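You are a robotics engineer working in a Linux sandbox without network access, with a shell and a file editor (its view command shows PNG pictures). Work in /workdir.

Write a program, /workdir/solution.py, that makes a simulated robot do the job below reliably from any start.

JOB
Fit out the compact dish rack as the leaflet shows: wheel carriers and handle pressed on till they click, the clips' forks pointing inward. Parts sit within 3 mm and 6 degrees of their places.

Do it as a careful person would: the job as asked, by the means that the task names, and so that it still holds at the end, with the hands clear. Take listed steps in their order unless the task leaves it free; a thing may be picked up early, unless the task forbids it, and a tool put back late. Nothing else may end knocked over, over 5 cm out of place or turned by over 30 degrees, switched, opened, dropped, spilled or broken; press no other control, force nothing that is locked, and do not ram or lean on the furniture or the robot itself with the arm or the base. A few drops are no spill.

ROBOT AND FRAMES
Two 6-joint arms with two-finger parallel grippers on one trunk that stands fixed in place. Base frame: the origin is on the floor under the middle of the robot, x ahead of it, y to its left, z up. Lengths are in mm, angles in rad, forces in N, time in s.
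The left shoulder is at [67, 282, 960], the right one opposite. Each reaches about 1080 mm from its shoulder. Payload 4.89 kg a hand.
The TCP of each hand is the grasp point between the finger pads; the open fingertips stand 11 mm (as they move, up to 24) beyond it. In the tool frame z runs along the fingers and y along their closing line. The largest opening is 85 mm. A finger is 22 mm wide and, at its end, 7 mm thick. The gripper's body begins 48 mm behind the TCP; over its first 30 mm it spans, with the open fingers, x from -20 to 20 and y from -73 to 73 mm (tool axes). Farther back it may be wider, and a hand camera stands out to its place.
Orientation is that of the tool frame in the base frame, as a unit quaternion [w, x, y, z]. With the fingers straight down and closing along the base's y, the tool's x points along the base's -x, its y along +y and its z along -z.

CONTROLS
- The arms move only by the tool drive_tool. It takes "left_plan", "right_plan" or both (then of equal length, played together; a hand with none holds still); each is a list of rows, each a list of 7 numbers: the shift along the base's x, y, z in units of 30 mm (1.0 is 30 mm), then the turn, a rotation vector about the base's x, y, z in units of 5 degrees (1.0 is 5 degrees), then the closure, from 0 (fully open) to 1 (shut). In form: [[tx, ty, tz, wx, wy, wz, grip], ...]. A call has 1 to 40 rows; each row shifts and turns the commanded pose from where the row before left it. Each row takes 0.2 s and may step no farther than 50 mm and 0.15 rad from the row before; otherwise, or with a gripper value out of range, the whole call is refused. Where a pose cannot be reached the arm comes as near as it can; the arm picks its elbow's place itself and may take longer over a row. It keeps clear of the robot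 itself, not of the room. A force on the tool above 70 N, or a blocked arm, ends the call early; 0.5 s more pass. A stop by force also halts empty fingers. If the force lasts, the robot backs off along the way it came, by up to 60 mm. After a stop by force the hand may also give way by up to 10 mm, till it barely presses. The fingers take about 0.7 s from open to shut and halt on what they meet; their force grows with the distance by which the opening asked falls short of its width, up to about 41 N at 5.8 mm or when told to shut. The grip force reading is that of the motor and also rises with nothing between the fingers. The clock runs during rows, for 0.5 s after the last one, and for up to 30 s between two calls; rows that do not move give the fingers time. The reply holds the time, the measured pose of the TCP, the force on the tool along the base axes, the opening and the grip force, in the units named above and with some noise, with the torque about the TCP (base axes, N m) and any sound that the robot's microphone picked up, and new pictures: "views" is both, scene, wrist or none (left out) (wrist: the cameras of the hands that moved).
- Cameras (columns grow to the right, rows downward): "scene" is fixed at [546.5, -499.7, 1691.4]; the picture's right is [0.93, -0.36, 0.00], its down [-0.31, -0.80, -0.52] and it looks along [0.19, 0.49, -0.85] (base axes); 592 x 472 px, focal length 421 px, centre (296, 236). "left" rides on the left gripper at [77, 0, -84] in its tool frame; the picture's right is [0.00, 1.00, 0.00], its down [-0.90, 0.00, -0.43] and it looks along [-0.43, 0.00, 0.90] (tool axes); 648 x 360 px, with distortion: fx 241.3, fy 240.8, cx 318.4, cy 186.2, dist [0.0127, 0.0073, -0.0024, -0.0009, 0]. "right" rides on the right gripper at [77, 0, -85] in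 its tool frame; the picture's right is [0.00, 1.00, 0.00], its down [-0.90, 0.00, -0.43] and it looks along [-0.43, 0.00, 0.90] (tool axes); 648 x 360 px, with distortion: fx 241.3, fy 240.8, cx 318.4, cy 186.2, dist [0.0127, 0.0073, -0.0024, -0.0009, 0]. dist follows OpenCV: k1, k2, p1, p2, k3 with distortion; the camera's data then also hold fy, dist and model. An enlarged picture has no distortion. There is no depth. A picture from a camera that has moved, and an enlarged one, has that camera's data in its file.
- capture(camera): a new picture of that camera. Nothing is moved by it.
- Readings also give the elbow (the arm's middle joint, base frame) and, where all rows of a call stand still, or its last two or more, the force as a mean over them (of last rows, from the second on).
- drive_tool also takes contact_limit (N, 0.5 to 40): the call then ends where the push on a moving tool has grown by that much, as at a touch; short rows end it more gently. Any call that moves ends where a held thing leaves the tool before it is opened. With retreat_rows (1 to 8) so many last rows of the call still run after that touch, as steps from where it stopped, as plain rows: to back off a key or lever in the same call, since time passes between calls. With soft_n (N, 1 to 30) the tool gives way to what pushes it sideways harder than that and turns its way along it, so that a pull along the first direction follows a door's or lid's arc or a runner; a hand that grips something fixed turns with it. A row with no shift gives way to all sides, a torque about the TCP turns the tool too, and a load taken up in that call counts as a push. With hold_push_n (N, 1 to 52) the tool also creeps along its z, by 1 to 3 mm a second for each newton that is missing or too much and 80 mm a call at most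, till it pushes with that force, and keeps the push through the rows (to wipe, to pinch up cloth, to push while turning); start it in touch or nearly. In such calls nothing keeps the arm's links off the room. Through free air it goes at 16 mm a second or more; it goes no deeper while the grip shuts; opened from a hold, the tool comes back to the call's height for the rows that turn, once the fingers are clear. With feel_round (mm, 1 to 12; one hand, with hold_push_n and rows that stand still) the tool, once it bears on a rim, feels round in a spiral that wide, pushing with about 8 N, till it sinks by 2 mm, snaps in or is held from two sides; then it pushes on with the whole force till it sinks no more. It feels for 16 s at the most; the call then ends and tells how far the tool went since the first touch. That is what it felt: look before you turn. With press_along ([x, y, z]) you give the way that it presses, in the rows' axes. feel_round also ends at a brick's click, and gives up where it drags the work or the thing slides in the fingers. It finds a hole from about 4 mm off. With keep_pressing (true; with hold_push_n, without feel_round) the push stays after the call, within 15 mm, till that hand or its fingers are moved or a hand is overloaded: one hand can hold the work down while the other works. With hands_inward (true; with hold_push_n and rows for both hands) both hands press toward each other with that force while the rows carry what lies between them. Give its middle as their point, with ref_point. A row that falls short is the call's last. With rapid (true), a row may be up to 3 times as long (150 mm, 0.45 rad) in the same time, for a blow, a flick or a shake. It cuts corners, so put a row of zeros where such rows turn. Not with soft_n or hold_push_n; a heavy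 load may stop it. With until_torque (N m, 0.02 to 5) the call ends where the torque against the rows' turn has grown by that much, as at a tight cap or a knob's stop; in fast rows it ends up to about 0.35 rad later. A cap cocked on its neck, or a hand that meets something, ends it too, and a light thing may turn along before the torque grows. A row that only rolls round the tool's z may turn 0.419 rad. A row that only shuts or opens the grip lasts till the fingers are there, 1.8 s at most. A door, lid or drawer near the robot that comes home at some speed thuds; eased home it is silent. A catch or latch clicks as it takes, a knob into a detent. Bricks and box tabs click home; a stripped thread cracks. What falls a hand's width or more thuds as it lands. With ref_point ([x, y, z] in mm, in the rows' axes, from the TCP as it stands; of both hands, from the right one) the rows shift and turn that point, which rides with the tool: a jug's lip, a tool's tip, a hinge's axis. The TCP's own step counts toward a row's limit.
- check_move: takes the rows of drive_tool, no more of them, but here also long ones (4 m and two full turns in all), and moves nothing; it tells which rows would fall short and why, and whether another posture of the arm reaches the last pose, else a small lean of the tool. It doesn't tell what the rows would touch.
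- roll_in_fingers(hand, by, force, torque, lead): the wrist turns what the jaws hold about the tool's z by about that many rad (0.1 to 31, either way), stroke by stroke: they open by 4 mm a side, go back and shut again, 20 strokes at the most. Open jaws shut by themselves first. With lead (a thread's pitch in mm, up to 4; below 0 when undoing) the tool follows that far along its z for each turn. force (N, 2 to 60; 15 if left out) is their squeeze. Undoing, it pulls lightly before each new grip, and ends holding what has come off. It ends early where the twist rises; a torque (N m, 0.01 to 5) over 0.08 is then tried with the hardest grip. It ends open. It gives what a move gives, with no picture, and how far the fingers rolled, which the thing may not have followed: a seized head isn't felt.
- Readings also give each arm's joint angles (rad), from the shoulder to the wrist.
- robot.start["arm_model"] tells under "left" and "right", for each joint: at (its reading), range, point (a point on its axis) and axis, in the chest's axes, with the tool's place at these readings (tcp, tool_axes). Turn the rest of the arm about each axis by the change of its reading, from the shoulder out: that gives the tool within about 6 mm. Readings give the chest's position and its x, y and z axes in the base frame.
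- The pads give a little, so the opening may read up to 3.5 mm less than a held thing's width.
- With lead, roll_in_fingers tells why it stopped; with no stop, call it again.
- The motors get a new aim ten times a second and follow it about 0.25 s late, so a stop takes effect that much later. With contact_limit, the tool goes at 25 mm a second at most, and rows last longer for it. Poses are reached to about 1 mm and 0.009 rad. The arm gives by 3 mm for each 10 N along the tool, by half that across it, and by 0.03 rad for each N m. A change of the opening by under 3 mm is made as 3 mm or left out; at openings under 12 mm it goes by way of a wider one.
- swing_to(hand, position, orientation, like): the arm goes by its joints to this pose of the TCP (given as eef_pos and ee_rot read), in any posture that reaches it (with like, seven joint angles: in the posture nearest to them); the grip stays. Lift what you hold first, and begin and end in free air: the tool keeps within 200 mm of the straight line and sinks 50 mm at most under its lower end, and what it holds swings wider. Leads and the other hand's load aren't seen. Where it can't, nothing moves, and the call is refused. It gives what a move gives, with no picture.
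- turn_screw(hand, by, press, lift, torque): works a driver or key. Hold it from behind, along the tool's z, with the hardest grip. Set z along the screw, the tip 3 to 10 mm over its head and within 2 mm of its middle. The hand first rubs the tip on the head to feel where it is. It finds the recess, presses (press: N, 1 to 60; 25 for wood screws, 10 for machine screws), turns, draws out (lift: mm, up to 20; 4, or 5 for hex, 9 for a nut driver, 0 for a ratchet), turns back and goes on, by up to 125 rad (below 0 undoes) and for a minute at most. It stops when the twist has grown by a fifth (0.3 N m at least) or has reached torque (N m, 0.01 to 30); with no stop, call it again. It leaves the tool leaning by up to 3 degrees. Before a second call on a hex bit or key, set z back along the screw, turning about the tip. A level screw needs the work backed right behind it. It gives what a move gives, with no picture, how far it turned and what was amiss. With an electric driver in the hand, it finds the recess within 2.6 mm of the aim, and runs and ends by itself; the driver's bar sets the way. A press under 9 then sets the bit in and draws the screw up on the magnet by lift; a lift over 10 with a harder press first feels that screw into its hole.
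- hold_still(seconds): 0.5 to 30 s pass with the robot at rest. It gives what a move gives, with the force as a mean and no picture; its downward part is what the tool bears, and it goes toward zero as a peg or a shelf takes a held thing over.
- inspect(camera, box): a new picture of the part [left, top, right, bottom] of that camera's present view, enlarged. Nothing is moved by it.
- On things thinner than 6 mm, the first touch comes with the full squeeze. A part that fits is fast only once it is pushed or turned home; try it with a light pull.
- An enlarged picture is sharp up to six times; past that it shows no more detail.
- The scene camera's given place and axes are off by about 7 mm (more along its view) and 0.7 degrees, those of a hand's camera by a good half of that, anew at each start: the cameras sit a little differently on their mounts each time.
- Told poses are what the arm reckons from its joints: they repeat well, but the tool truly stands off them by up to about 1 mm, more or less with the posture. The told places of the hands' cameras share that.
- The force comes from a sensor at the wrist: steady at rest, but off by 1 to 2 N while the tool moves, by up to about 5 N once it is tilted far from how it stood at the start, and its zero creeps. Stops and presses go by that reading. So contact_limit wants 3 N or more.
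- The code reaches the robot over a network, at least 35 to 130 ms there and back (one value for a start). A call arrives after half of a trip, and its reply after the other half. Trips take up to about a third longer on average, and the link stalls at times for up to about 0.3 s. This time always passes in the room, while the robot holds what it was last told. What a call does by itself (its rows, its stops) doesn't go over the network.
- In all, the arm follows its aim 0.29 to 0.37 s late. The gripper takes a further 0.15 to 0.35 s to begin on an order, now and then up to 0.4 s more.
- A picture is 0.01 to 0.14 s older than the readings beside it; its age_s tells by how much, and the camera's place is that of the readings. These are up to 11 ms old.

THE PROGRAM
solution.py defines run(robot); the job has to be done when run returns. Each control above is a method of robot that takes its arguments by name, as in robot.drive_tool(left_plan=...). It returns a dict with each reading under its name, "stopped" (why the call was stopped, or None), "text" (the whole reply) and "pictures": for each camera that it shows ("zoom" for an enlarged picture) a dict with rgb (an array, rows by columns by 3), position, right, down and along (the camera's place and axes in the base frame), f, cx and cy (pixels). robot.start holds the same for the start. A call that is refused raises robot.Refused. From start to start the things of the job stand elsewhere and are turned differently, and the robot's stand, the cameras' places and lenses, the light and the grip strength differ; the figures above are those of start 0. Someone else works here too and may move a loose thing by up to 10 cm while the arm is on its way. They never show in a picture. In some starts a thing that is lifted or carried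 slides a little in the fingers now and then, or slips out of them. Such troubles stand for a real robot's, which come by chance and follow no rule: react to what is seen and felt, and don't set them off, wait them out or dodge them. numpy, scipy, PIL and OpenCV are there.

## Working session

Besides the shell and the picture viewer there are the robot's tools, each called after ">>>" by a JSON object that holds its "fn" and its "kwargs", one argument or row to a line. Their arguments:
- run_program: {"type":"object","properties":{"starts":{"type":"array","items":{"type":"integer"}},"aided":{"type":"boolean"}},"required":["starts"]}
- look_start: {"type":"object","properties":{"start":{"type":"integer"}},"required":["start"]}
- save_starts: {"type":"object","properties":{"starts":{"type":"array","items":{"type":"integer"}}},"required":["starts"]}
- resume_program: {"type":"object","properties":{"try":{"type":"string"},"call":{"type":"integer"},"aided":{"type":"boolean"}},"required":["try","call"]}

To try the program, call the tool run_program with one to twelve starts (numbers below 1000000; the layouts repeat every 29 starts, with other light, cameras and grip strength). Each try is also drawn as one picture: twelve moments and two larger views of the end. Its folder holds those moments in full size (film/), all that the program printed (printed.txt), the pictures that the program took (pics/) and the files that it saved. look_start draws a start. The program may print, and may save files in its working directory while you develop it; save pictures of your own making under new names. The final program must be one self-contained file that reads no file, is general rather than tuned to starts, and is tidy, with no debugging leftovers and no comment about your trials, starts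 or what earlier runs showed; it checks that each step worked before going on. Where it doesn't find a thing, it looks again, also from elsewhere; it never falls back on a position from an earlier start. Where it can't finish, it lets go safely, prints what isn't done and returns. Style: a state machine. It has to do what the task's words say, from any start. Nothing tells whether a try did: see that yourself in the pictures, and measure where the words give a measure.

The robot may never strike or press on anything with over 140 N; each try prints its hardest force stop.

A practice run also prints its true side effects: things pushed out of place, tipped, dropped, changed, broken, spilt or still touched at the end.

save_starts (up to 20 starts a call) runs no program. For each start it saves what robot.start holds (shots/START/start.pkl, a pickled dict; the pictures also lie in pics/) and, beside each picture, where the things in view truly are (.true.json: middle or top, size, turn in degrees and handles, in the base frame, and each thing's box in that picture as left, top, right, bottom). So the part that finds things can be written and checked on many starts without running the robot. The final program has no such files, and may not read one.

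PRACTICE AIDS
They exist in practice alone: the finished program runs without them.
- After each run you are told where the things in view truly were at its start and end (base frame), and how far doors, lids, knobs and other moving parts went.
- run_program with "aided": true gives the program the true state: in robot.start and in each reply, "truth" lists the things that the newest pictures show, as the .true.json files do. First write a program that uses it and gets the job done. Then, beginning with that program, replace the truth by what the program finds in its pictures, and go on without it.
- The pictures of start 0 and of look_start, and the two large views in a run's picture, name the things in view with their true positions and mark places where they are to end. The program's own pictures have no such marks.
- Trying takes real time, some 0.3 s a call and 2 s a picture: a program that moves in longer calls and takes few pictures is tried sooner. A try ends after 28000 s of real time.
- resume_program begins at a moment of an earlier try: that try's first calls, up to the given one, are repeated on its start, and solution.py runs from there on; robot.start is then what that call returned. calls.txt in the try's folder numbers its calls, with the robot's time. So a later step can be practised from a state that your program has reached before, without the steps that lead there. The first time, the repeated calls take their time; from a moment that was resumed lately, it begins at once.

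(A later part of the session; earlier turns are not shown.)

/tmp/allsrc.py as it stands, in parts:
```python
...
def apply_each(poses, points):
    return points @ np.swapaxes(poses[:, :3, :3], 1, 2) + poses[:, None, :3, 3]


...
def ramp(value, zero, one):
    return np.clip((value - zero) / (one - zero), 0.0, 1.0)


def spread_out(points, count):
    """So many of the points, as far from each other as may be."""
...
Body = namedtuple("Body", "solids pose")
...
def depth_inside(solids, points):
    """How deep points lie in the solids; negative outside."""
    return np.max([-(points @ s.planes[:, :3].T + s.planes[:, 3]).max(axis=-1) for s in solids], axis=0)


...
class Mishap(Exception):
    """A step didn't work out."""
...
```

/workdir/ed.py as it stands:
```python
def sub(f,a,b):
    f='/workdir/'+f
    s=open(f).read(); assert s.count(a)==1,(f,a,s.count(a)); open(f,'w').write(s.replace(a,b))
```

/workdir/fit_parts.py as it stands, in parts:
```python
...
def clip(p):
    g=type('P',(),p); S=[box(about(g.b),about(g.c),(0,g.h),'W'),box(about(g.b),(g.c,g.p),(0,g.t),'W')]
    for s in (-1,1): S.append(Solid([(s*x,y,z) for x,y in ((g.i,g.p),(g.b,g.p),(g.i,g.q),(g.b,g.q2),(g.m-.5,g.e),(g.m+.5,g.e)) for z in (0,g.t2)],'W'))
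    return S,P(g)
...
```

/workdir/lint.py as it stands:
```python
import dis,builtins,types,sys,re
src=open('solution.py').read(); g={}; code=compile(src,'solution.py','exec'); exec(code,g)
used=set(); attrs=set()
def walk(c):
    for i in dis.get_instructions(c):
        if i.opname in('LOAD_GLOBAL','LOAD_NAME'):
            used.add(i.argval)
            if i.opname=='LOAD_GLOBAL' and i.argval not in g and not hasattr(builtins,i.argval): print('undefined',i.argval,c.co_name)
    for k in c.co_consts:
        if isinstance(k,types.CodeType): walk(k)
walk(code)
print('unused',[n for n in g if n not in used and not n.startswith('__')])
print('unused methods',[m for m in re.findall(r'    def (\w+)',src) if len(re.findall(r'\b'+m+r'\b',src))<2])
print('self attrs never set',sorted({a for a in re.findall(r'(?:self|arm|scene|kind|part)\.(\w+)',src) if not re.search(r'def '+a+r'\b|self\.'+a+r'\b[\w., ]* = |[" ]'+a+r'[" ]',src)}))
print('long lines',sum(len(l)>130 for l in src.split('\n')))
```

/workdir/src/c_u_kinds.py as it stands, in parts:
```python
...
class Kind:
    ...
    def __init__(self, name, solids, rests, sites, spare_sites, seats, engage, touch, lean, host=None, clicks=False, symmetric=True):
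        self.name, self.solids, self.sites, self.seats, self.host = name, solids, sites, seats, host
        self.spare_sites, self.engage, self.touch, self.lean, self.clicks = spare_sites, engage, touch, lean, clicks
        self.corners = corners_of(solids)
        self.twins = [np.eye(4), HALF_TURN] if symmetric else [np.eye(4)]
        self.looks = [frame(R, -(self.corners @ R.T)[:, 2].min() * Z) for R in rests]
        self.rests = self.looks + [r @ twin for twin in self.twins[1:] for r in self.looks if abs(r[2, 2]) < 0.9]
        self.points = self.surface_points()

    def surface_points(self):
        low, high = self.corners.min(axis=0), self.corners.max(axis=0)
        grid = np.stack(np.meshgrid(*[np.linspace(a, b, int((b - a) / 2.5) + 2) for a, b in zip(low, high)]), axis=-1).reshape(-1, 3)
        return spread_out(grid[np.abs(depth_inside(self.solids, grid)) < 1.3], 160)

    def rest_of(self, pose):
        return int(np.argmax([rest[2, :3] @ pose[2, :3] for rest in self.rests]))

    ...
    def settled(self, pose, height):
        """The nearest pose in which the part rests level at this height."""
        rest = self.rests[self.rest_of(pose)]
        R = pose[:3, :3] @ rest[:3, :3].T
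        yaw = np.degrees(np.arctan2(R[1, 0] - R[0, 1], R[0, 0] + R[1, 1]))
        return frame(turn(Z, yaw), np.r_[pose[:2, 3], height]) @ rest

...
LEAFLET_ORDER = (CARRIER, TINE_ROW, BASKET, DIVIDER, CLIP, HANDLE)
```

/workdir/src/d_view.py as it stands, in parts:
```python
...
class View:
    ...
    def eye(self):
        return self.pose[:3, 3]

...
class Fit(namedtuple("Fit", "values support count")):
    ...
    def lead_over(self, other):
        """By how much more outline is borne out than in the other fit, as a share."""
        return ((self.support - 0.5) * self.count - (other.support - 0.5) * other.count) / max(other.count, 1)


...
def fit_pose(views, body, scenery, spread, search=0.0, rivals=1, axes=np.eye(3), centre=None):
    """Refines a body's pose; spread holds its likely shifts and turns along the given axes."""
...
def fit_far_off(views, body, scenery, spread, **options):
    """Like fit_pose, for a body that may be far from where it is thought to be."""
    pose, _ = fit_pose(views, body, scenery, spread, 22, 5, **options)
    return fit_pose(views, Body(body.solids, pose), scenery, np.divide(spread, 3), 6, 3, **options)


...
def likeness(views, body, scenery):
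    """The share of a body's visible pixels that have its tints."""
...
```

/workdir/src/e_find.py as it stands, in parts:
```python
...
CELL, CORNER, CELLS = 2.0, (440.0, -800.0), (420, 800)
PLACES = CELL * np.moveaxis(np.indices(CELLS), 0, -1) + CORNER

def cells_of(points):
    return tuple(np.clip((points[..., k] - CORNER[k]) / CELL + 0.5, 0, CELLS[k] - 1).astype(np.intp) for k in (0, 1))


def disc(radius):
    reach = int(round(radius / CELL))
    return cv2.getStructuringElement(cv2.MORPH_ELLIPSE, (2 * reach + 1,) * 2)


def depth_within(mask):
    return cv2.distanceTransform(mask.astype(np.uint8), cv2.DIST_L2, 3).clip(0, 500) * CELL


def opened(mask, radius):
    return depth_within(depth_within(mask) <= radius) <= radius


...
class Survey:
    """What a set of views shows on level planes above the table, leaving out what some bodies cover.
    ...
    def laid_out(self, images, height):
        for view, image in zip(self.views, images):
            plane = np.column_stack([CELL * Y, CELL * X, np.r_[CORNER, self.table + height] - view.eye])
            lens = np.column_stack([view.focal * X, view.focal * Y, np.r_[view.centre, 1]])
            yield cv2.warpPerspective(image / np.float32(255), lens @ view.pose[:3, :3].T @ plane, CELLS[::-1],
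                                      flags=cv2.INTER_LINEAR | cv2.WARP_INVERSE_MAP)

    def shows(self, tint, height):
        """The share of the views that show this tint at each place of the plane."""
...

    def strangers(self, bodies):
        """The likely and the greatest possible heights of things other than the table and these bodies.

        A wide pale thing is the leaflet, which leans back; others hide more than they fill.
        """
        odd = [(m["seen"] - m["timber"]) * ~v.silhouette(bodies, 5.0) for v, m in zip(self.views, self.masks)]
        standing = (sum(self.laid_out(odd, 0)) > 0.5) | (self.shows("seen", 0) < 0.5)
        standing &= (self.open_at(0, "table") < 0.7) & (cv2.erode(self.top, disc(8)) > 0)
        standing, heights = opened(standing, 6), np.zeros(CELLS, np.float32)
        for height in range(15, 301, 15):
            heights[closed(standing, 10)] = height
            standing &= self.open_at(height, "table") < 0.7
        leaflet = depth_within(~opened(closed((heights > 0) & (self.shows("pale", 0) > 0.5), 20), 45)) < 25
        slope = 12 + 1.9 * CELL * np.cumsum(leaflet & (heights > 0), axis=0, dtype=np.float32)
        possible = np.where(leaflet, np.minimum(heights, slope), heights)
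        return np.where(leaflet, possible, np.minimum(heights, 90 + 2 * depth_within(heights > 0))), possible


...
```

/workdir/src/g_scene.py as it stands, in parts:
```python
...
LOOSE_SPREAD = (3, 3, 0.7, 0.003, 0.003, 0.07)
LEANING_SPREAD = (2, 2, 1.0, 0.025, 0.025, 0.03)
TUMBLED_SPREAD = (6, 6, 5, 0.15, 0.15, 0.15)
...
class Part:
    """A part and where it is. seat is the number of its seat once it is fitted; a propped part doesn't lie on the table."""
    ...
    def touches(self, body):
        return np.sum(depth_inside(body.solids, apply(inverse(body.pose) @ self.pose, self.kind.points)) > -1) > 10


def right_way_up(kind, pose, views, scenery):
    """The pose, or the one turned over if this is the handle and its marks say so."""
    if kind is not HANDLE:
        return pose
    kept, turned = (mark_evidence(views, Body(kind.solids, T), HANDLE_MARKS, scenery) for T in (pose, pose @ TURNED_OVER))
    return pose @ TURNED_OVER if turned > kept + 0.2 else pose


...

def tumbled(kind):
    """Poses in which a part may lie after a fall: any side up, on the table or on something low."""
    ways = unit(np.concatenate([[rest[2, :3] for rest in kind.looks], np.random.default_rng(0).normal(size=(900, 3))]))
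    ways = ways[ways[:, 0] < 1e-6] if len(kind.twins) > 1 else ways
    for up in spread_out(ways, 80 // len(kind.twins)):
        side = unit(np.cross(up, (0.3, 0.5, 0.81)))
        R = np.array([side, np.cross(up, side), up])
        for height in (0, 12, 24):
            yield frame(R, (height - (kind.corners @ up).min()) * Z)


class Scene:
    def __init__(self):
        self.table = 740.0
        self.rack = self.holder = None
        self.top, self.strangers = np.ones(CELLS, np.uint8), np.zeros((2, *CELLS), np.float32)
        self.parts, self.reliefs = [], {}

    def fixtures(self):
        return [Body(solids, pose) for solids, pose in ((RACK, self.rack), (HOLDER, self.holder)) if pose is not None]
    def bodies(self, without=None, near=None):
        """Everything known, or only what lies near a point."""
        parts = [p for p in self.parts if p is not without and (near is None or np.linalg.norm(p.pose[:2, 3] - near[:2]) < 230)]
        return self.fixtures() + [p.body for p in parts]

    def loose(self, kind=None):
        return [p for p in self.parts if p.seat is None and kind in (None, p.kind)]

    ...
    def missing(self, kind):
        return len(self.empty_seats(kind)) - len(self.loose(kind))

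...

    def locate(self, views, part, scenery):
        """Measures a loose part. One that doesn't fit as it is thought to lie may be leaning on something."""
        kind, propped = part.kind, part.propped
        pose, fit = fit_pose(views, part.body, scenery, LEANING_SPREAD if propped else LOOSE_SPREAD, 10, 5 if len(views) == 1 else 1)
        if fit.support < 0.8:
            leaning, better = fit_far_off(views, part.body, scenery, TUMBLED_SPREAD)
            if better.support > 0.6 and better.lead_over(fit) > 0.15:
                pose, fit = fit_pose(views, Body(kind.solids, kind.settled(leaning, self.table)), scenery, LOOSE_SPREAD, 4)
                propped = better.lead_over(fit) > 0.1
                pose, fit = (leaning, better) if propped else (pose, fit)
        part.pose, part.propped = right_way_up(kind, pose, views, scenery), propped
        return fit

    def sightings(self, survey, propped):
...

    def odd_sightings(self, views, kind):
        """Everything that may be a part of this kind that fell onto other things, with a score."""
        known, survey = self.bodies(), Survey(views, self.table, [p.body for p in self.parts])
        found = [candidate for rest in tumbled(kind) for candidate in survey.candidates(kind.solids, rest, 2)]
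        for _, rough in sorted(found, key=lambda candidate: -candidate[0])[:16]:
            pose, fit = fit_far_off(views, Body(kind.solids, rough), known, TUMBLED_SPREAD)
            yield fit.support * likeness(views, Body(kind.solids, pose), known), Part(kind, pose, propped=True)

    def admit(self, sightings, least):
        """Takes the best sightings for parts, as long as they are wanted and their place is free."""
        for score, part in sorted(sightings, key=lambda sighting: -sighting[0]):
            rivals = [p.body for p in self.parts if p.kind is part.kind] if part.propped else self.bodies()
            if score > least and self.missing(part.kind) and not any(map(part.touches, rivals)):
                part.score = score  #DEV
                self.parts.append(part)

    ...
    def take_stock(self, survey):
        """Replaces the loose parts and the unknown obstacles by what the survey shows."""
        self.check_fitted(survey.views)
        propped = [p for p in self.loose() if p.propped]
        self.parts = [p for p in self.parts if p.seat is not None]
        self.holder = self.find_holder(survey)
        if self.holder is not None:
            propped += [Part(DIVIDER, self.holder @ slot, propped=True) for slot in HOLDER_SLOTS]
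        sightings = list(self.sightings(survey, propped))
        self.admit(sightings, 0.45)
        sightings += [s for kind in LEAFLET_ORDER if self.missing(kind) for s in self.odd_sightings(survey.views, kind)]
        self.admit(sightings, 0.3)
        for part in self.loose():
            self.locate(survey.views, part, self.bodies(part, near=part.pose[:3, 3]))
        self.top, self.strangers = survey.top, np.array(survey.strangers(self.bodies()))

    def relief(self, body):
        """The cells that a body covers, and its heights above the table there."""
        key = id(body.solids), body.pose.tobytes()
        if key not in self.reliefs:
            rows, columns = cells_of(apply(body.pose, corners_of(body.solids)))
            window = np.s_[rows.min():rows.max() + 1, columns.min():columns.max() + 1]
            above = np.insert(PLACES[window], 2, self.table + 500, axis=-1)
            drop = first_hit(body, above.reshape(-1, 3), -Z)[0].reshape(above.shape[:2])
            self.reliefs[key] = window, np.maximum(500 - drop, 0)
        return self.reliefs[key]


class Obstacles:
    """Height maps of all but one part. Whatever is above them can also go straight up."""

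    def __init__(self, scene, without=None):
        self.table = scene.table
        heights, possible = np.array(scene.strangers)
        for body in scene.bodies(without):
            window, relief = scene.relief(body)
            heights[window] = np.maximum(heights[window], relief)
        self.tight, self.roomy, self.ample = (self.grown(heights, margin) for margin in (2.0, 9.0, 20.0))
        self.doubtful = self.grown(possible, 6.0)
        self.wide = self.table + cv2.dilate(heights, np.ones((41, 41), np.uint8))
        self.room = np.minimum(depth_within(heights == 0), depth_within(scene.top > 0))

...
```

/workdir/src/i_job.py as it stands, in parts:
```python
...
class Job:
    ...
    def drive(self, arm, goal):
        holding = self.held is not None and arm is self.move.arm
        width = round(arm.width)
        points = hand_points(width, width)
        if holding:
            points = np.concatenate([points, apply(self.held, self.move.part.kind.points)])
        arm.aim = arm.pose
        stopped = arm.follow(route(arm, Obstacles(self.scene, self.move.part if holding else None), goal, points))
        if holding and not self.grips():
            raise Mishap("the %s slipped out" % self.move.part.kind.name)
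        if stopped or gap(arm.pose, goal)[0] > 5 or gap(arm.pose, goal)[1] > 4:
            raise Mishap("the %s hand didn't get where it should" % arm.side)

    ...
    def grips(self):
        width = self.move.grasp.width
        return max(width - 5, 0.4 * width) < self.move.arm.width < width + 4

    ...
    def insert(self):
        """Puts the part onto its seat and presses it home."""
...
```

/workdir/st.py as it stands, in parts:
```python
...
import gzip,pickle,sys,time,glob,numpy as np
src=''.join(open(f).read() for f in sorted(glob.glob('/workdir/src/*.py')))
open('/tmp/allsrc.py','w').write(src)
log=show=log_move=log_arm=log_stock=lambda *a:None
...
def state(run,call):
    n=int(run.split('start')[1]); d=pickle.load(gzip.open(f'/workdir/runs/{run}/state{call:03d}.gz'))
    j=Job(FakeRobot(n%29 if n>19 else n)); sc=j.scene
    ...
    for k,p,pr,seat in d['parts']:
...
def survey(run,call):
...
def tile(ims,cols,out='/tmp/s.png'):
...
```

```bash
cd /workdir && cat > /tmp/p.py <<'E'
import sys; sys.path.insert(0,'/workdir')
from ed import sub
G='src/g_scene.py'
sub(G,'''    def locate(self, views, part, scenery):
        """Measures a loose part. One that doesn't fit as it is thought to lie may be leaning on something."""
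        kind, propped = part.kind, part.propped
        pose, fit = fit_pose(views, part.body, scenery, LEANING_SPREAD if propped else LOOSE_SPREAD, 10, 5 if len(views) == 1 else 1)
        if fit.support < 0.8:
            leaning, better = fit_far_off(views, part.body, scenery, TUMBLED_SPREAD)
            if better.support > 0.6 and better.lead_over(fit) > 0.15:
                pose, fit = fit_pose(views, Body(kind.solids, kind.settled(leaning, self.table)), scenery, LOOSE_SPREAD, 4)
                propped = better.lead_over(fit) > 0.1
                pose, fit = (leaning, better) if propped else (pose, fit)
        part.pose, part.propped = right_way_up(kind, pose, views, scenery), propped
        return fit
''','''    def fit_tumbled(self, views, kind, rough, scenery):
        """The pose and fit of a part that may lie any way, and whether it is propped up rather than level on the table."""
        pose, fit = fit_far_off(views, Body(kind.solids, rough), scenery, TUMBLED_SPREAD)
        level, level_fit = fit_pose(views, Body(kind.solids, kind.settled(pose, self.table)), scenery, LOOSE_SPREAD, 4)
        return (pose, fit, True) if fit.lead_over(level_fit) > 0.1 else (level, level_fit, False)

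    def locate(self, views, part, scenery):
        """Measures a loose part. One that doesn't fit as it is thought to lie may be leaning on something."""
        spread = LEANING_SPREAD if part.propped else LOOSE_SPREAD
        pose, fit = fit_pose(views, part.body, scenery, spread, 10, 5 if len(views) == 1 else 1)
        if fit.support < 0.8:
            other, better, propped = self.fit_tumbled(views, part.kind, part.pose, scenery)
            if better.support > 0.6 and better.lead_over(fit) > 0.15:
                pose, fit, part.propped = other, better, propped
        part.pose = right_way_up(part.kind, pose, views, scenery)
        return fit
''')
sub(G,'''            pose, fit = fit_far_off(views, Body(kind.solids, rough), known, TUMBLED_SPREAD)
            yield fit.support * likeness(views, Body(kind.solids, pose), known), Part(kind, pose, propped=True)
''','''            pose, fit, propped = self.fit_tumbled(views, kind, rough, known)
            yield 0.8 * fit.support * likeness(views, Body(kind.solids, pose), known), Part(kind, pose, propped)
''')
E
python3 /tmp/p.py; cat > t32.py <<'E'
from st import *
import resource
run,call=sys.argv[1].split(':'); call=int(call)
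j=state(run,call); V=survey(run,call); sc=j.scene
for kind in LEAFLET_ORDER:
    if kind.name[:4] not in sys.argv[2]: continue
    allp=list(sc.parts); gone=(sc.loose(kind) or [None])[0]
    for drop in (gone,None):
        sc.parts=[p for p in allp if p is not drop]; t=time.time()
        S=sorted(sc.odd_sightings(V,kind),key=lambda s:-s[0])
        print(kind.name,'%.0fs'%(time.time()-t),resource.getrusage(0).ru_maxrss//1000,'MB',None if drop is None else drop.pose[:2,3].round(),' '.join('%.2f r%d%s(%d,%d,%d)'%(s,kind.rest_of(p.pose),'^'*p.propped,*p.pose[:3,3]) for s,p in S[:6]),flush=True)
    sc.parts=allp
E
export OMP_NUM_THREADS=1; python3 t28.py 016_start6:24; (python3 t32.py 016_start6:24 whee,tine,bask > /tmp/a.txt &  python3 t32.py 016_start6:24 divi,clip,hand > /tmp/b.txt; wait); cat /tmp/a.txt /tmp/b.txt
```

```text
016_start6:24 34s 302 MB {} tine.r0(872,370)0.78 divi.r0^(875,-231)0.77 clip.r0(623,-368)0.77 tine.r0(986,332)0.75 divi.r0^(877,-191)0.74 tine.r0(801,384)0.74 hand.r1(653,327)0.71 tine.r0(709,359)0.71 divi.r0^(872,-270)0.70 tine.r0(753,353)0.70 whee.r0(714,-244)0.64 bask.r0(903,-372)0.63 whee.r1(621,-270)0.63 whee.r1(1012,-130)0.63 whee.r0(754,-216)0.62 clip.r0(791,-271)0.49
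Still running in the background as job /tmp/bash_jobs.1000/b7cc9a08a10b (pid 27677).
```

```bash
cd /workdir; cat /tmp/a.txt /tmp/b.txt; ls /tmp/bash_jobs.1000/b7cc9a08a10b; ps aux | grep t32 | head
```

```text
wheel carrier 206s 341 MB [ 714. -244.] 0.19 r1^(1032,40,784) 0.16 r1^(1023,41,796) 0.13 r2^(1034,74,799) 0.12 r2^(1035,74,798) 0.11 r3^(1044,60,809) 0.10 r2^(1033,90,818)
wheel carrier 220s 353 MB None 0.19 r1^(1032,40,784) 0.16 r1^(1023,41,796) 0.13 r2^(1034,74,799) 0.12 r2^(1035,74,798) 0.11 r3^(1044,60,809) 0.10 r2^(1033,90,818)
tine row 38s 395 MB [873. 371.] 0.65 r0(872,370,740) 0.65 r0(872,370,740) 0.65 r0(872,370,740) 0.65 r0(872,371,740) 0.65 r0(872,370,740) 0.65 r0(872,370,740)
tine row 18s 395 MB None 0.03 r1^(1021,171,857) 0.03 r1^(1036,171,843)
basket 115s 447 MB [ 903. -372.] 0.11 r1^(1265,354,882) 0.08 r1^(1311,368,829) 0.08 r1^(1212,306,866) 0.08 r1^(1233,315,881) 0.06 r2^(1224,389,872) 0.05 r1^(1278,301,874)
basket 106s 449 MB None 0.11 r1^(1265,354,882) 0.08 r1^(1311,368,829) 0.08 r1^(1212,306,866) 0.08 r1^(1233,315,881) 0.06 r2^(1224,389,872) 0.05 r1^(1278,301,874)
divider 198s 333 MB [ 875. -231.] 0.25 r2^(1024,118,803) 0.21 r1^(1018,15,806) 0.16 r0^(1022,20,783) 0.15 r0(1044,4,740) 0.15 r0^(1043,75,757) 0.14 r0^(1018,-90,751)
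divider 206s 347 MB None 0.25 r2^(1024,118,803) 0.21 r1^(1018,15,806) 0.16 r0^(1022,20,783) 0.15 r0(1044,4,740) 0.15 r0^(1043,75,757) 0.14 r0^(1018,-90,751)
clip 185s 347 MB [ 623. -368.] 0.65 r0(623,-368,740) 0.56 r3(623,-368,758) 0.53 r3(623,-368,758) 0.47 r0^(617,-375,787) 0.42 r0^(617,-374,800) 0.37 r1(630,-373,750)
clip 199s 347 MB None 0.19 r0^(1010,61,800) 0.16 r3^(812,583,790) 0.14 r1^(1020,87,797) 0.13 r2^(1039,104,794) 0.13 r2^(1024,97,788) 0.12 r1^(1017,79,806)
handle 31s 353 MB [653. 327.] 0.64 r1(626,323,749) 0.64 r1(626,323,749) 0.64 r1(626,323,749) 0.64 r1(626,323,749) 0.64 r1(626,323,749) 0.64 r1(626,323,749)
handle 33s 359 MB None 0.08 r5^(1045,162,793) 0.07 r3^(1045,178,799) 0.07 r5^(1041,154,805) 0.07 r2^(1040,143,808) 0.07 r5^(1044,146,796) 0.05 r5^(1043,171,802)
pid
rc
stderr
stdout
waiter
agent    27819  0.0  0.0   4320  2676 ?        S    21:34   0:00 grep t32
```

```bash
cd /workdir
cat > /tmp/p.py <<'E'
import sys; sys.path.insert(0,'/workdir')
from ed import sub
G='src/g_scene.py'; F='src/e_find.py'; K='src/c_u_kinds.py'
s=open('/workdir/'+G).read()
a=s.index('def tumbled(kind):'); b=s.index('class Scene:')
s=s[:a]+s[b:]
a=s.index('    def odd_sightings('); b=s.index('    def admit(')
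s=s[:a]+'''    def odd_sightings(self, views, kind):
        """Everything that may be a part of this kind that fell onto other things, with a score."""
        known = self.bodies()
        survey = Survey(views, self.table, [Body([s for s in b.solids if s.tint != "wood"], b.pose) for b in known])
        ground = cv2.dilate(self.heights(known), disc(4))
        for merit, rough in survey.fillings(kind, ground, (survey.top > 0) & ~self.furnished, 10):
            pose, fit, propped = self.fit_tumbled(views, kind, rough, known)
            log("  odd", kind.name, round(merit, 2), rough[:3, 3].round(), round(fit.support, 2))  #DEV
            yield 0.8 * fit.support * likeness(views, Body(kind.solids, pose), known), Part(kind, pose, propped)

'''+s[b:]
open('/workdir/'+G,'w').write(s)
sub(G,'''        self.parts, self.reliefs = [], {}
''','''        self.parts, self.reliefs, self.furnished = [], {}, None
''')
sub(G,'''        self.admit(sightings, 0.45)
''','''        self.admit(sightings, 0.45)
        if self.furnished is None:
            self.furnished = opened(survey.strangers(self.bodies())[1] > 0, 35)
''')
sub(G,'''        return self.reliefs[key]

''','''        return self.reliefs[key]

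    def heights(self, bodies):
        heights = np.zeros(CELLS, np.float32)
        for window, relief in map(self.relief, bodies):
            heights[window] = np.maximum(heights[window], relief)
        return heights

''')
sub(G,'''        heights, possible = np.array(scene.strangers)
        for body in scene.bodies(without):
            window, relief = scene.relief(body)
            heights[window] = np.maximum(heights[window], relief)
''','''        heights, possible = np.maximum(scene.strangers[0], scene.heights(scene.bodies(without))), scene.strangers[1]
''')
sub(K,'''        self.points = self.surface_points()

    def surface_points(self):
        low, high = self.corners.min(axis=0), self.corners.max(axis=0)
        grid = np.stack(np.meshgrid(*[np.linspace(a, b, int((b - a) / 2.5) + 2) for a, b in zip(low, high)]), axis=-1).reshape(-1, 3)
        return spread_out(grid[np.abs(depth_inside(self.solids, grid)) < 1.3], 160)
''','''        self.points = self.shell(0, 160)

    def shell(self, distance, count):
        """So many points that lie this far outside the part."""
        low, high = self.corners.min(axis=0) - distance, self.corners.max(axis=0) + distance
        axes = [np.linspace(a, b, int((b - a) / 2.5) + 2) for a, b in zip(low, high)]
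        grid = np.stack(np.meshgrid(*axes), axis=-1).reshape(-1, 3)
        return spread_out(grid[np.abs(depth_inside(self.solids, grid) + distance) < 1.3], count)
''')
sub(F,'''    def strangers(self, bodies):''','''    def fillings(self, kind, ground, allowed, count):
        """The poses, turned any way, in which a part rests on the ground and best fills a patch of its own tints."""
        random, tints = np.random.default_rng(0), {s.tint for s in kind.solids} - {"hole", "slot"}
        masks = [np.minimum(m["seen"] - m["timber"], np.max([m[tint] for tint in tints], axis=0)) for m in self.masks]
        filled = np.zeros((LEVELS + 2, *CELLS), np.float16)
        for level in range(LEVELS):
            height = (level + 0.5) * LEVEL_STEP
            filled[level + 1] = sum(self.laid_out(masks, height)) / np.maximum(self.shows("seen", height), 1.5)
        core = np.argwhere((filled > 0.6) & allowed)
        if not len(core):
            return []
        points = np.concatenate([kind.points[:50], kind.shell(8, 50)]).astype(np.float32)

        def merits(poses):
            placed = apply_each(poses.astype(np.float32), points)
            cells, height = cells_of(placed), placed[..., 2] - self.table
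            values = filled[np.clip(height / LEVEL_STEP + 1.3, 0, LEVELS + 1).astype(np.intp), cells[0], cells[1]].astype(np.float32)
            afloat = ramp((height - ground[cells])[:, :50].min(axis=1), 4, 30)
            return values[:, :50].mean(axis=1) - 0.7 * values[:, 50:].mean(axis=1) - afloat, placed[:, :8]

        level, row, column = random.choice(core, 40000).T
        poses = np.tile(np.eye(4), (len(level), 1, 1))
        poses[:, :3, :3] = Rotation.from_quat(random.normal(size=(len(level), 4))).as_matrix()
        anchors = poses[:, :3, :3] @ random.choice(kind.points, len(level))[:, :, None]
        poses[:, :3, 3] = np.column_stack([PLACES[row, column], self.table + (level - 0.5) * LEVEL_STEP]) - anchors[..., 0]
        middle, size = kind.points.mean(axis=0), np.linalg.norm(np.ptp(kind.points, axis=0)) / 2
        for scatter, kept in ((9, 400), (7, 250), (5, 150), (4, 100), (3, 60), (2, 30), (0, count)):
            merit, marks = merits(poses)
            left, best = np.argsort(-merit)[:4000], []
            while len(left) and len(best) < kept:
                best.append(left[0])
                left = left[np.abs(marks[left] - marks[left[0]]).max(axis=(1, 2)) > 14]
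            if not scatter:
                return [(merit[k], poses[k]) for k in best if merit[k] > 0.2]
            poses = poses[np.resize(best, 16000)]
            steps = scatter * random.normal(size=(len(poses), 6)) * (np.arange(len(poses)) >= len(best))[:, None]
            centres = apply_each(poses, [middle])[:, 0] + 0.7 * steps[:, :3]
            poses[:, :3, :3] = Rotation.from_rotvec(steps[:, 3:] / size).as_matrix() @ poses[:, :3, :3]
            poses[:, :3, 3] = centres - poses[:, :3, :3] @ middle

    def strangers(self, bodies):''')
sub(F,'PLACES = CELL *','LEVELS, LEVEL_STEP = 24, 6.0\nPLACES = CELL *')
E
python3 /tmp/p.py; cat > t32.py <<'E'
from st import *
import resource
run,call=sys.argv[1].split(':'); call=int(call)
j=state(run,call); V=survey(run,call); sc=j.scene; sc.furnished=opened(sc.strangers[1]>0,35)
if len(sys.argv)>3: log=lambda *a:print(*a)
for kind in LEAFLET_ORDER:
    if kind.name[:4] not in sys.argv[2]: continue
    allp=list(sc.parts); gone=(sc.loose(kind) or [None])[0]
    for drop in (gone,):
        sc.parts=[p for p in allp if p is not drop]; t=time.time()
        S=sorted(sc.odd_sightings(V,kind),key=lambda s:-s[0])
        print(kind.name,'%.0fs'%(time.time()-t),resource.getrusage(0).ru_maxrss//1000,'MB',None if drop is None else drop.pose[:2,3].round(),' '.join('%.2f r%d%s(%d,%d,%d)'%(s,kind.rest_of(p.pose),'^'*p.propped,*p.pose[:3,3]) for s,p in S[:6]),flush=True)
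    sc.parts=allp
E
export OMP_NUM_THREADS=1; (timeout 280 python3 t32.py 016_start6:24 whee,tine,bask v > /tmp/a.txt 2>&1 &  timeout 280 python3 t32.py 016_start6:24 divi,clip,hand v > /tmp/b.txt 2>&1; wait); cat /tmp/a.txt /tmp/b.txt
```

```text
wheel carrier 13s 451 MB [ 714. -244.] 0.56 r0(714,-244,740) 0.56 r0(714,-244,740) 0.11 r3(1087,36,750) 0.10 r1(910,539,750) 0.10 r1(911,541,750) 0.08 r1(1058,234,750)
tine row 16s 491 MB [873. 371.] 0.03 r1(1143,236,753) 0.03 r1(1148,238,753) 0.03 r1(1148,215,754) 0.03 r1(1151,236,753) 0.03 r1(1145,203,753) 0.03 r1(1148,212,753)
basket 13s 492 MB [ 903. -372.] 0.03 r2(1356,-406,769) 0.02 r2(1357,-423,769) 0.01 r1(1366,-447,769) 0.01 r2(1342,-448,769) 0.01 r1(1372,-433,769) 0.01 r1(1369,-459,769)
divider 11s 452 MB [ 875. -231.] 0.47 r2^(1024,-64,789) 0.45 r1^(1030,41,783) 0.42 r1^(1055,0,763) 0.35 r2^(1039,90,767) 0.34 r1^(1012,21,806) 0.34 r1^(1010,15,809)
clip 12s 452 MB [ 623. -368.] 0.34 r2^(1042,36,756) 0.30 r2^(1052,222,750) 0.27 r2(1056,195,750) 0.26 r1(1072,197,750) 0.26 r1(1072,196,750) 0.25 r1(1073,205,750)
handle 12s 495 MB [653. 327.] 0.64 r4(653,327,749) 0.64 r4(653,327,749) 0.64 r1(653,327,749) 0.64 r4(653,327,749) 0.20 r0(635,324,740) 0.19 r2(634,324,768)
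```

```bash
cd /workdir && cat > t33.py <<'E'
from st import *
run,call=sys.argv[1].split(':'); call=int(call)
j=state(run,call); V=survey(run,call); sc=j.scene
kind=[k for k in LEAFLET_ORDER if k.name[:4]==sys.argv[2]][0]
gone=(sc.loose(kind) or [None])[0]; sc.parts=[p for p in sc.parts if p is not gone]
S=Survey(V,sc.table,[Body([s for s in b.solids if s.tint != "wood"], b.pose) for b in sc.bodies()])
tints={s.tint for s in kind.solids} - {"hole", "slot"}
masks = [np.minimum(m["seen"] - m["timber"], np.max([m[tint] for tint in tints], axis=0)) for m in S.masks]
ims=[]
for h in (9,45):
    f=sum(S.laid_out(masks,h))/np.maximum(S.shows('seen',h),1.5)
    ims.append((255*np.dstack([f,f,np.clip(S.shows('seen',h).astype(float)/5,0,1)])).astype(np.uint8)[::-1,::-1])
ims.append(np.dstack([np.clip(sc.strangers[1],0,255),255*opened(sc.strangers[1]>0,35),100*sc.top]).astype(np.uint8)[::-1,::-1])
tile(ims,2)
E
python3 t33.py 016_start6:24 clip
```

```text
(no output)
```

View /tmp/s.png

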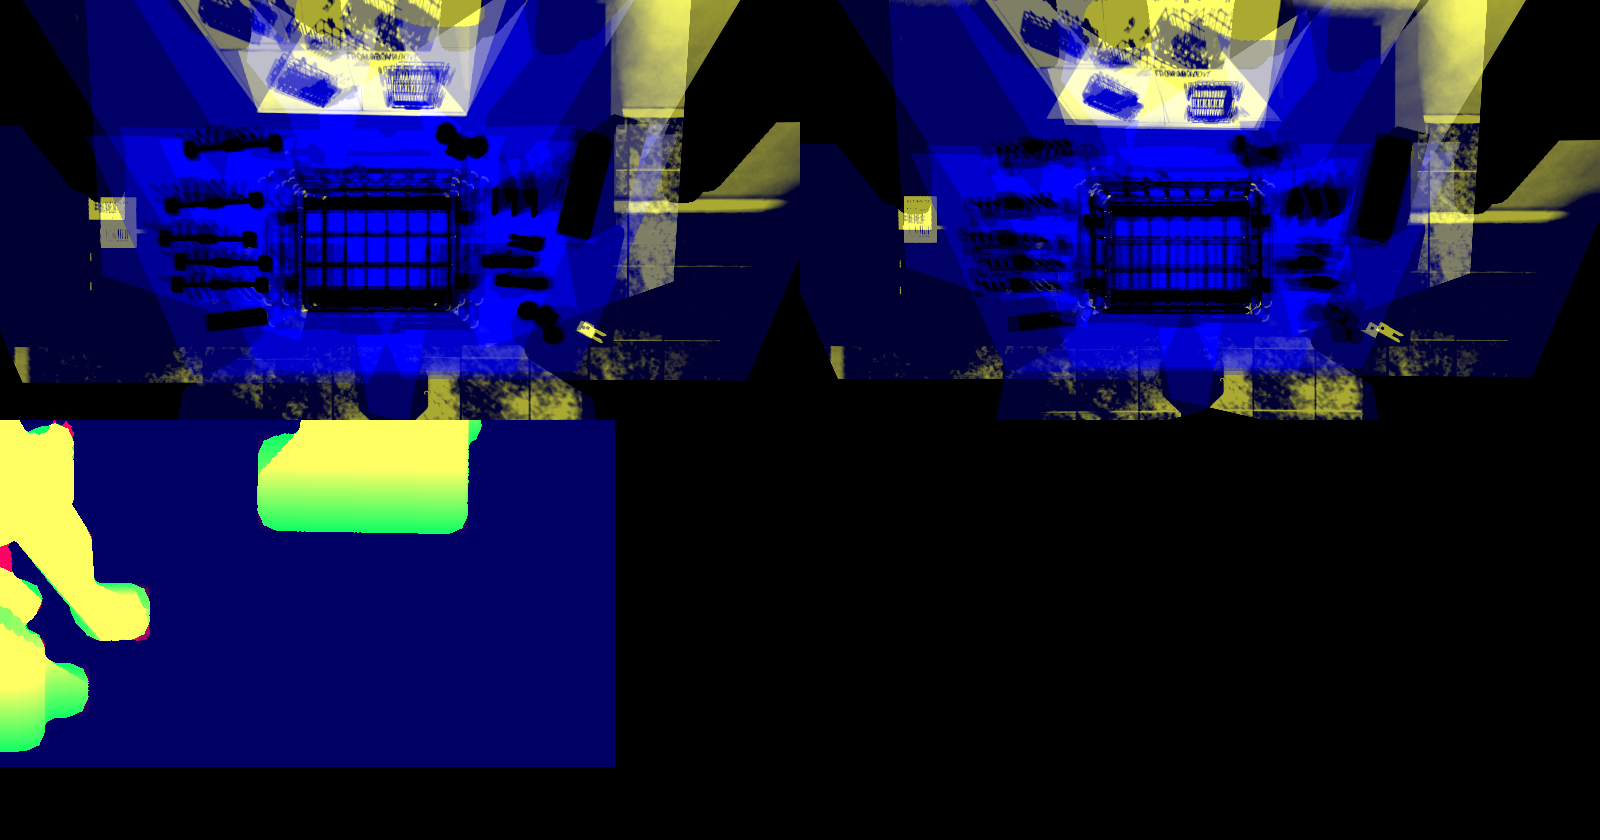

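```bash
cd /workdir && cat > /tmp/p.py <<'E'
import sys; sys.path.insert(0,'/workdir')
from ed import sub
G='src/g_scene.py'; F='src/e_find.py'
sub(G,'''        if self.furnished is None:
            self.furnished = opened(survey.strangers(self.bodies())[1] > 0, 35)
        sightings += [s for kind in LEAFLET_ORDER if self.missing(kind) for s in self.odd_sightings(survey.views, kind)]
        self.admit(sightings, 0.3)
''','''        self.lost = [p for p in self.lost + before if self.missing(p.kind) and not any(p.touches(q.body) for q in self.loose(p.kind))]
        self.admit(sightings + [s for kind in {p.kind for p in self.lost} for s in self.odd_sightings(survey.views, kind)], 0.3)
''')
sub(G,'''        propped = [p for p in self.loose() if p.propped]
''','''        before = self.loose()
        propped = [Part(p.kind, p.pose, propped=True) for p in before if p.propped]
''')
sub(G,'self.parts, self.reliefs, self.furnished = [], {}, None','self.parts, self.lost, self.reliefs = [], [], {}')
sub(G,'''        """Everything that may be a part of this kind that fell onto other things, with a score."""
''','''        """Everything that may be a lost part of this kind that fell onto other things, with a score."""
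        near = np.any([np.linalg.norm(PLACES - p.pose[:2, 3], axis=-1) < 260 for p in self.lost if p.kind is kind], axis=0)
        unfurnished = depth_within(~opened(self.strangers[1] > 0, 45)) > 12
''')
sub(G,'(survey.top > 0) & ~self.furnished, 10)','near & unfurnished & (survey.top > 0), 10)')
sub(F,'''            return values[:, :50].mean(axis=1) - 0.7 * values[:, 50:].mean(axis=1) - afloat, placed[:, :8]''',
'''            values = np.where(allowed[cells], values, np.arange(100) >= 50)
            return values[:, :50].mean(axis=1) - 0.7 * values[:, 50:].mean(axis=1) - afloat, placed[:, :8]''')
sub('src/i_job.py','''        if holding and not self.grips():
            raise Mishap("the %s slipped out" % self.move.part.kind.name)
''','''        if holding and not self.grips():
            self.move.part.pose = arm.pose @ self.held
            raise Mishap("the %s slipped out" % self.move.part.kind.name)
''')
sub('t32.py',"sc.furnished=opened(sc.strangers[1]>0,35)","pass")
sub('t32.py',"t=time.time()\n","t=time.time(); sc.lost=[drop]\n")
E
python3 /tmp/p.py; export OMP_NUM_THREADS=1; (timeout 280 python3 t32.py 016_start6:24 whee,tine,bask v > /tmp/a.txt 2>&1 &  timeout 280 python3 t32.py 016_start6:24 divi,clip,hand v > /tmp/b.txt 2>&1; wait); cat /tmp/a.txt /tmp/b.txt;  (timeout 280 python3 t32.py 016_start9:24 whee,tine,bask v > /tmp/a.txt 2>&1 &  timeout 280 python3 t32.py 016_start9:24 divi,clip,hand v > /tmp/b.txt 2>&1; wait); cat /tmp/a.txt /tmp/b.txt
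```

```text
wheel carrier 13s 443 MB [ 714. -244.] 0.56 r0(714,-244,740) 0.56 r0(714,-244,740) 0.56 r0(714,-244,740) 0.56 r0(714,-244,740) 0.56 r0(714,-244,740) 0.28 r2^(711,-238,780)
tine row 19s 446 MB [873. 371.] 0.65 r0(872,370,740) 0.65 r0(872,370,740) 0.65 r0(872,370,740) 0.65 r0(872,370,740) 0.65 r0(872,370,740) 0.65 r0(872,370,740)
basket 18s 448 MB [ 903. -372.] 0.56 r0(903,-372,741) 0.56 r0(903,-372,741) 0.56 r0(903,-372,741) 0.54 r1^(902,-372,818) 0.54 r2^(902,-372,818) 0.54 r1^(902,-372,817)
divider 13s 444 MB [ 875. -231.] 0.43 r0(874,-231,740) 0.41 r0^(874,-222,745) 0.33 r0^(883,-223,762) 0.30 r0^(883,-219,766) 0.29 r2^(851,-239,853) 0.25 r0^(892,-217,742)
clip 7s 445 MB [ 623. -368.] 0.45 r4(608,-375,750) 0.42 r4^(610,-374,746) 0.42 r4^(630,-374,757) 0.40 r4(608,-374,750) 0.38 r4^(632,-371,756) 0.36 r1(630,-372,750)
handle 12s 446 MB [653. 327.] 0.64 r4(626,323,749) 0.64 r1(626,323,749) 0.64 r1(653,327,749) 0.64 r4(653,327,749) 0.64 r4(653,327,749) 0.24 r0^(647,326,745)
wheel carrier 14s 443 MB [ 762. -308.] 0.62 r1(761,-308,750) 0.62 r3(761,-308,750) 0.62 r3(761,-308,750) 0.62 r1(761,-308,750) 0.61 r3(761,-308,750) 0.61 r3(761,-308,750)
tine row 22s 447 MB [884. 250.] 0.65 r0(884,249,740) 0.65 r0(884,249,740) 0.65 r0(884,249,740) 0.65 r0(884,249,740) 0.65 r0(884,249,740) 0.65 r0(884,249,740)
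basket 14s 447 MB [ 911. -464.] 0.67 r0(911,-464,741) 0.66 r1^(911,-464,816) 0.66 r1^(910,-464,816) 0.65 r1^(911,-464,816) 0.65 r1^(910,-464,816) 0.65 r1^(911,-464,816)
divider 12s 444 MB [ 960. -308.] 0.69 r0^(959,-307,746) 0.69 r0^(959,-308,746) 0.68 r0^(959,-307,746) 0.55 r2^(955,-310,839) 0.48 r0(958,-308,740) 0.32 r1^(944,-317,843)
clip 12s 445 MB [ 608. -235.] 0.61 r0(608,-234,740) 0.31 r2(616,-238,750) 0.30 r1(599,-231,750) 0.29 r1(599,-231,750) 0.26 r1^(624,-216,742) 0.24 r2(609,-201,750)
handle 12s 445 MB [623. 235.] 0.54 r0(622,235,741) 0.54 r0(622,235,741) 0.54 r0(622,235,741) 0.49 r2(622,235,769) 0.49 r2(622,235,769) 0.49 r2(622,235,769)
```

```bash
cd /workdir; ls; wc -l src/*.py devtail.py; cat build.sh; ./build.sh devtail.py && python3 lint.py
```

```text
ba.py
build.sh
d_left.npy
d_right.npy
dev.py
devtail.py
e1.py
e2.py
e3.py
e4.py
ed.py
fit_parts.py
fit_rack.py
fit_rack2.py
fit_rack3.py
geo.py
lint.py
metro.py
mont.py
off.py
old
ortho.py
ortho2.py
part_basket.pkl
part_cl.pkl
part_clip.pkl
part_cu.pkl
part_divs.pkl
part_handle.pkl
part_tine.pkl
pics
rack0.pkl
rack1.pkl
rack2.pkl
runs
sheet.py
shots
solution.py
src
st.py
start0
stats.py
t1.py
t10.py
t11.py
t12.py
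t13.py
t14.py
t15.py
t16.py
t17.py
t18.py
t19.py
t2.py
t20.py
t21.py
t22.py
t23.py
t24.py
t25.py
t26.py
t27.py
t28.py
t29.py
t3.py
t30.py
t31.py
t32.py
t33.py
t4.py
t5.py
t6.py
t7.py
t8.py
t9.py
truth.py
   146 src/a_geometry.py
   145 src/c_shapes.py
   127 src/c_u_kinds.py
   306 src/d_view.py
   176 src/e_find.py
   143 src/f_arm.py
   265 src/g_scene.py
   193 src/h_plan.py
   394 src/i_job.py
    67 devtail.py
  1962 total
#!/bin/bash
cd /workdir; cat src/*.py "$@" > solution.py
unused ['run', 'traceback']
unused methods ['__getattr__']
self attrs never set []
long lines 19
```

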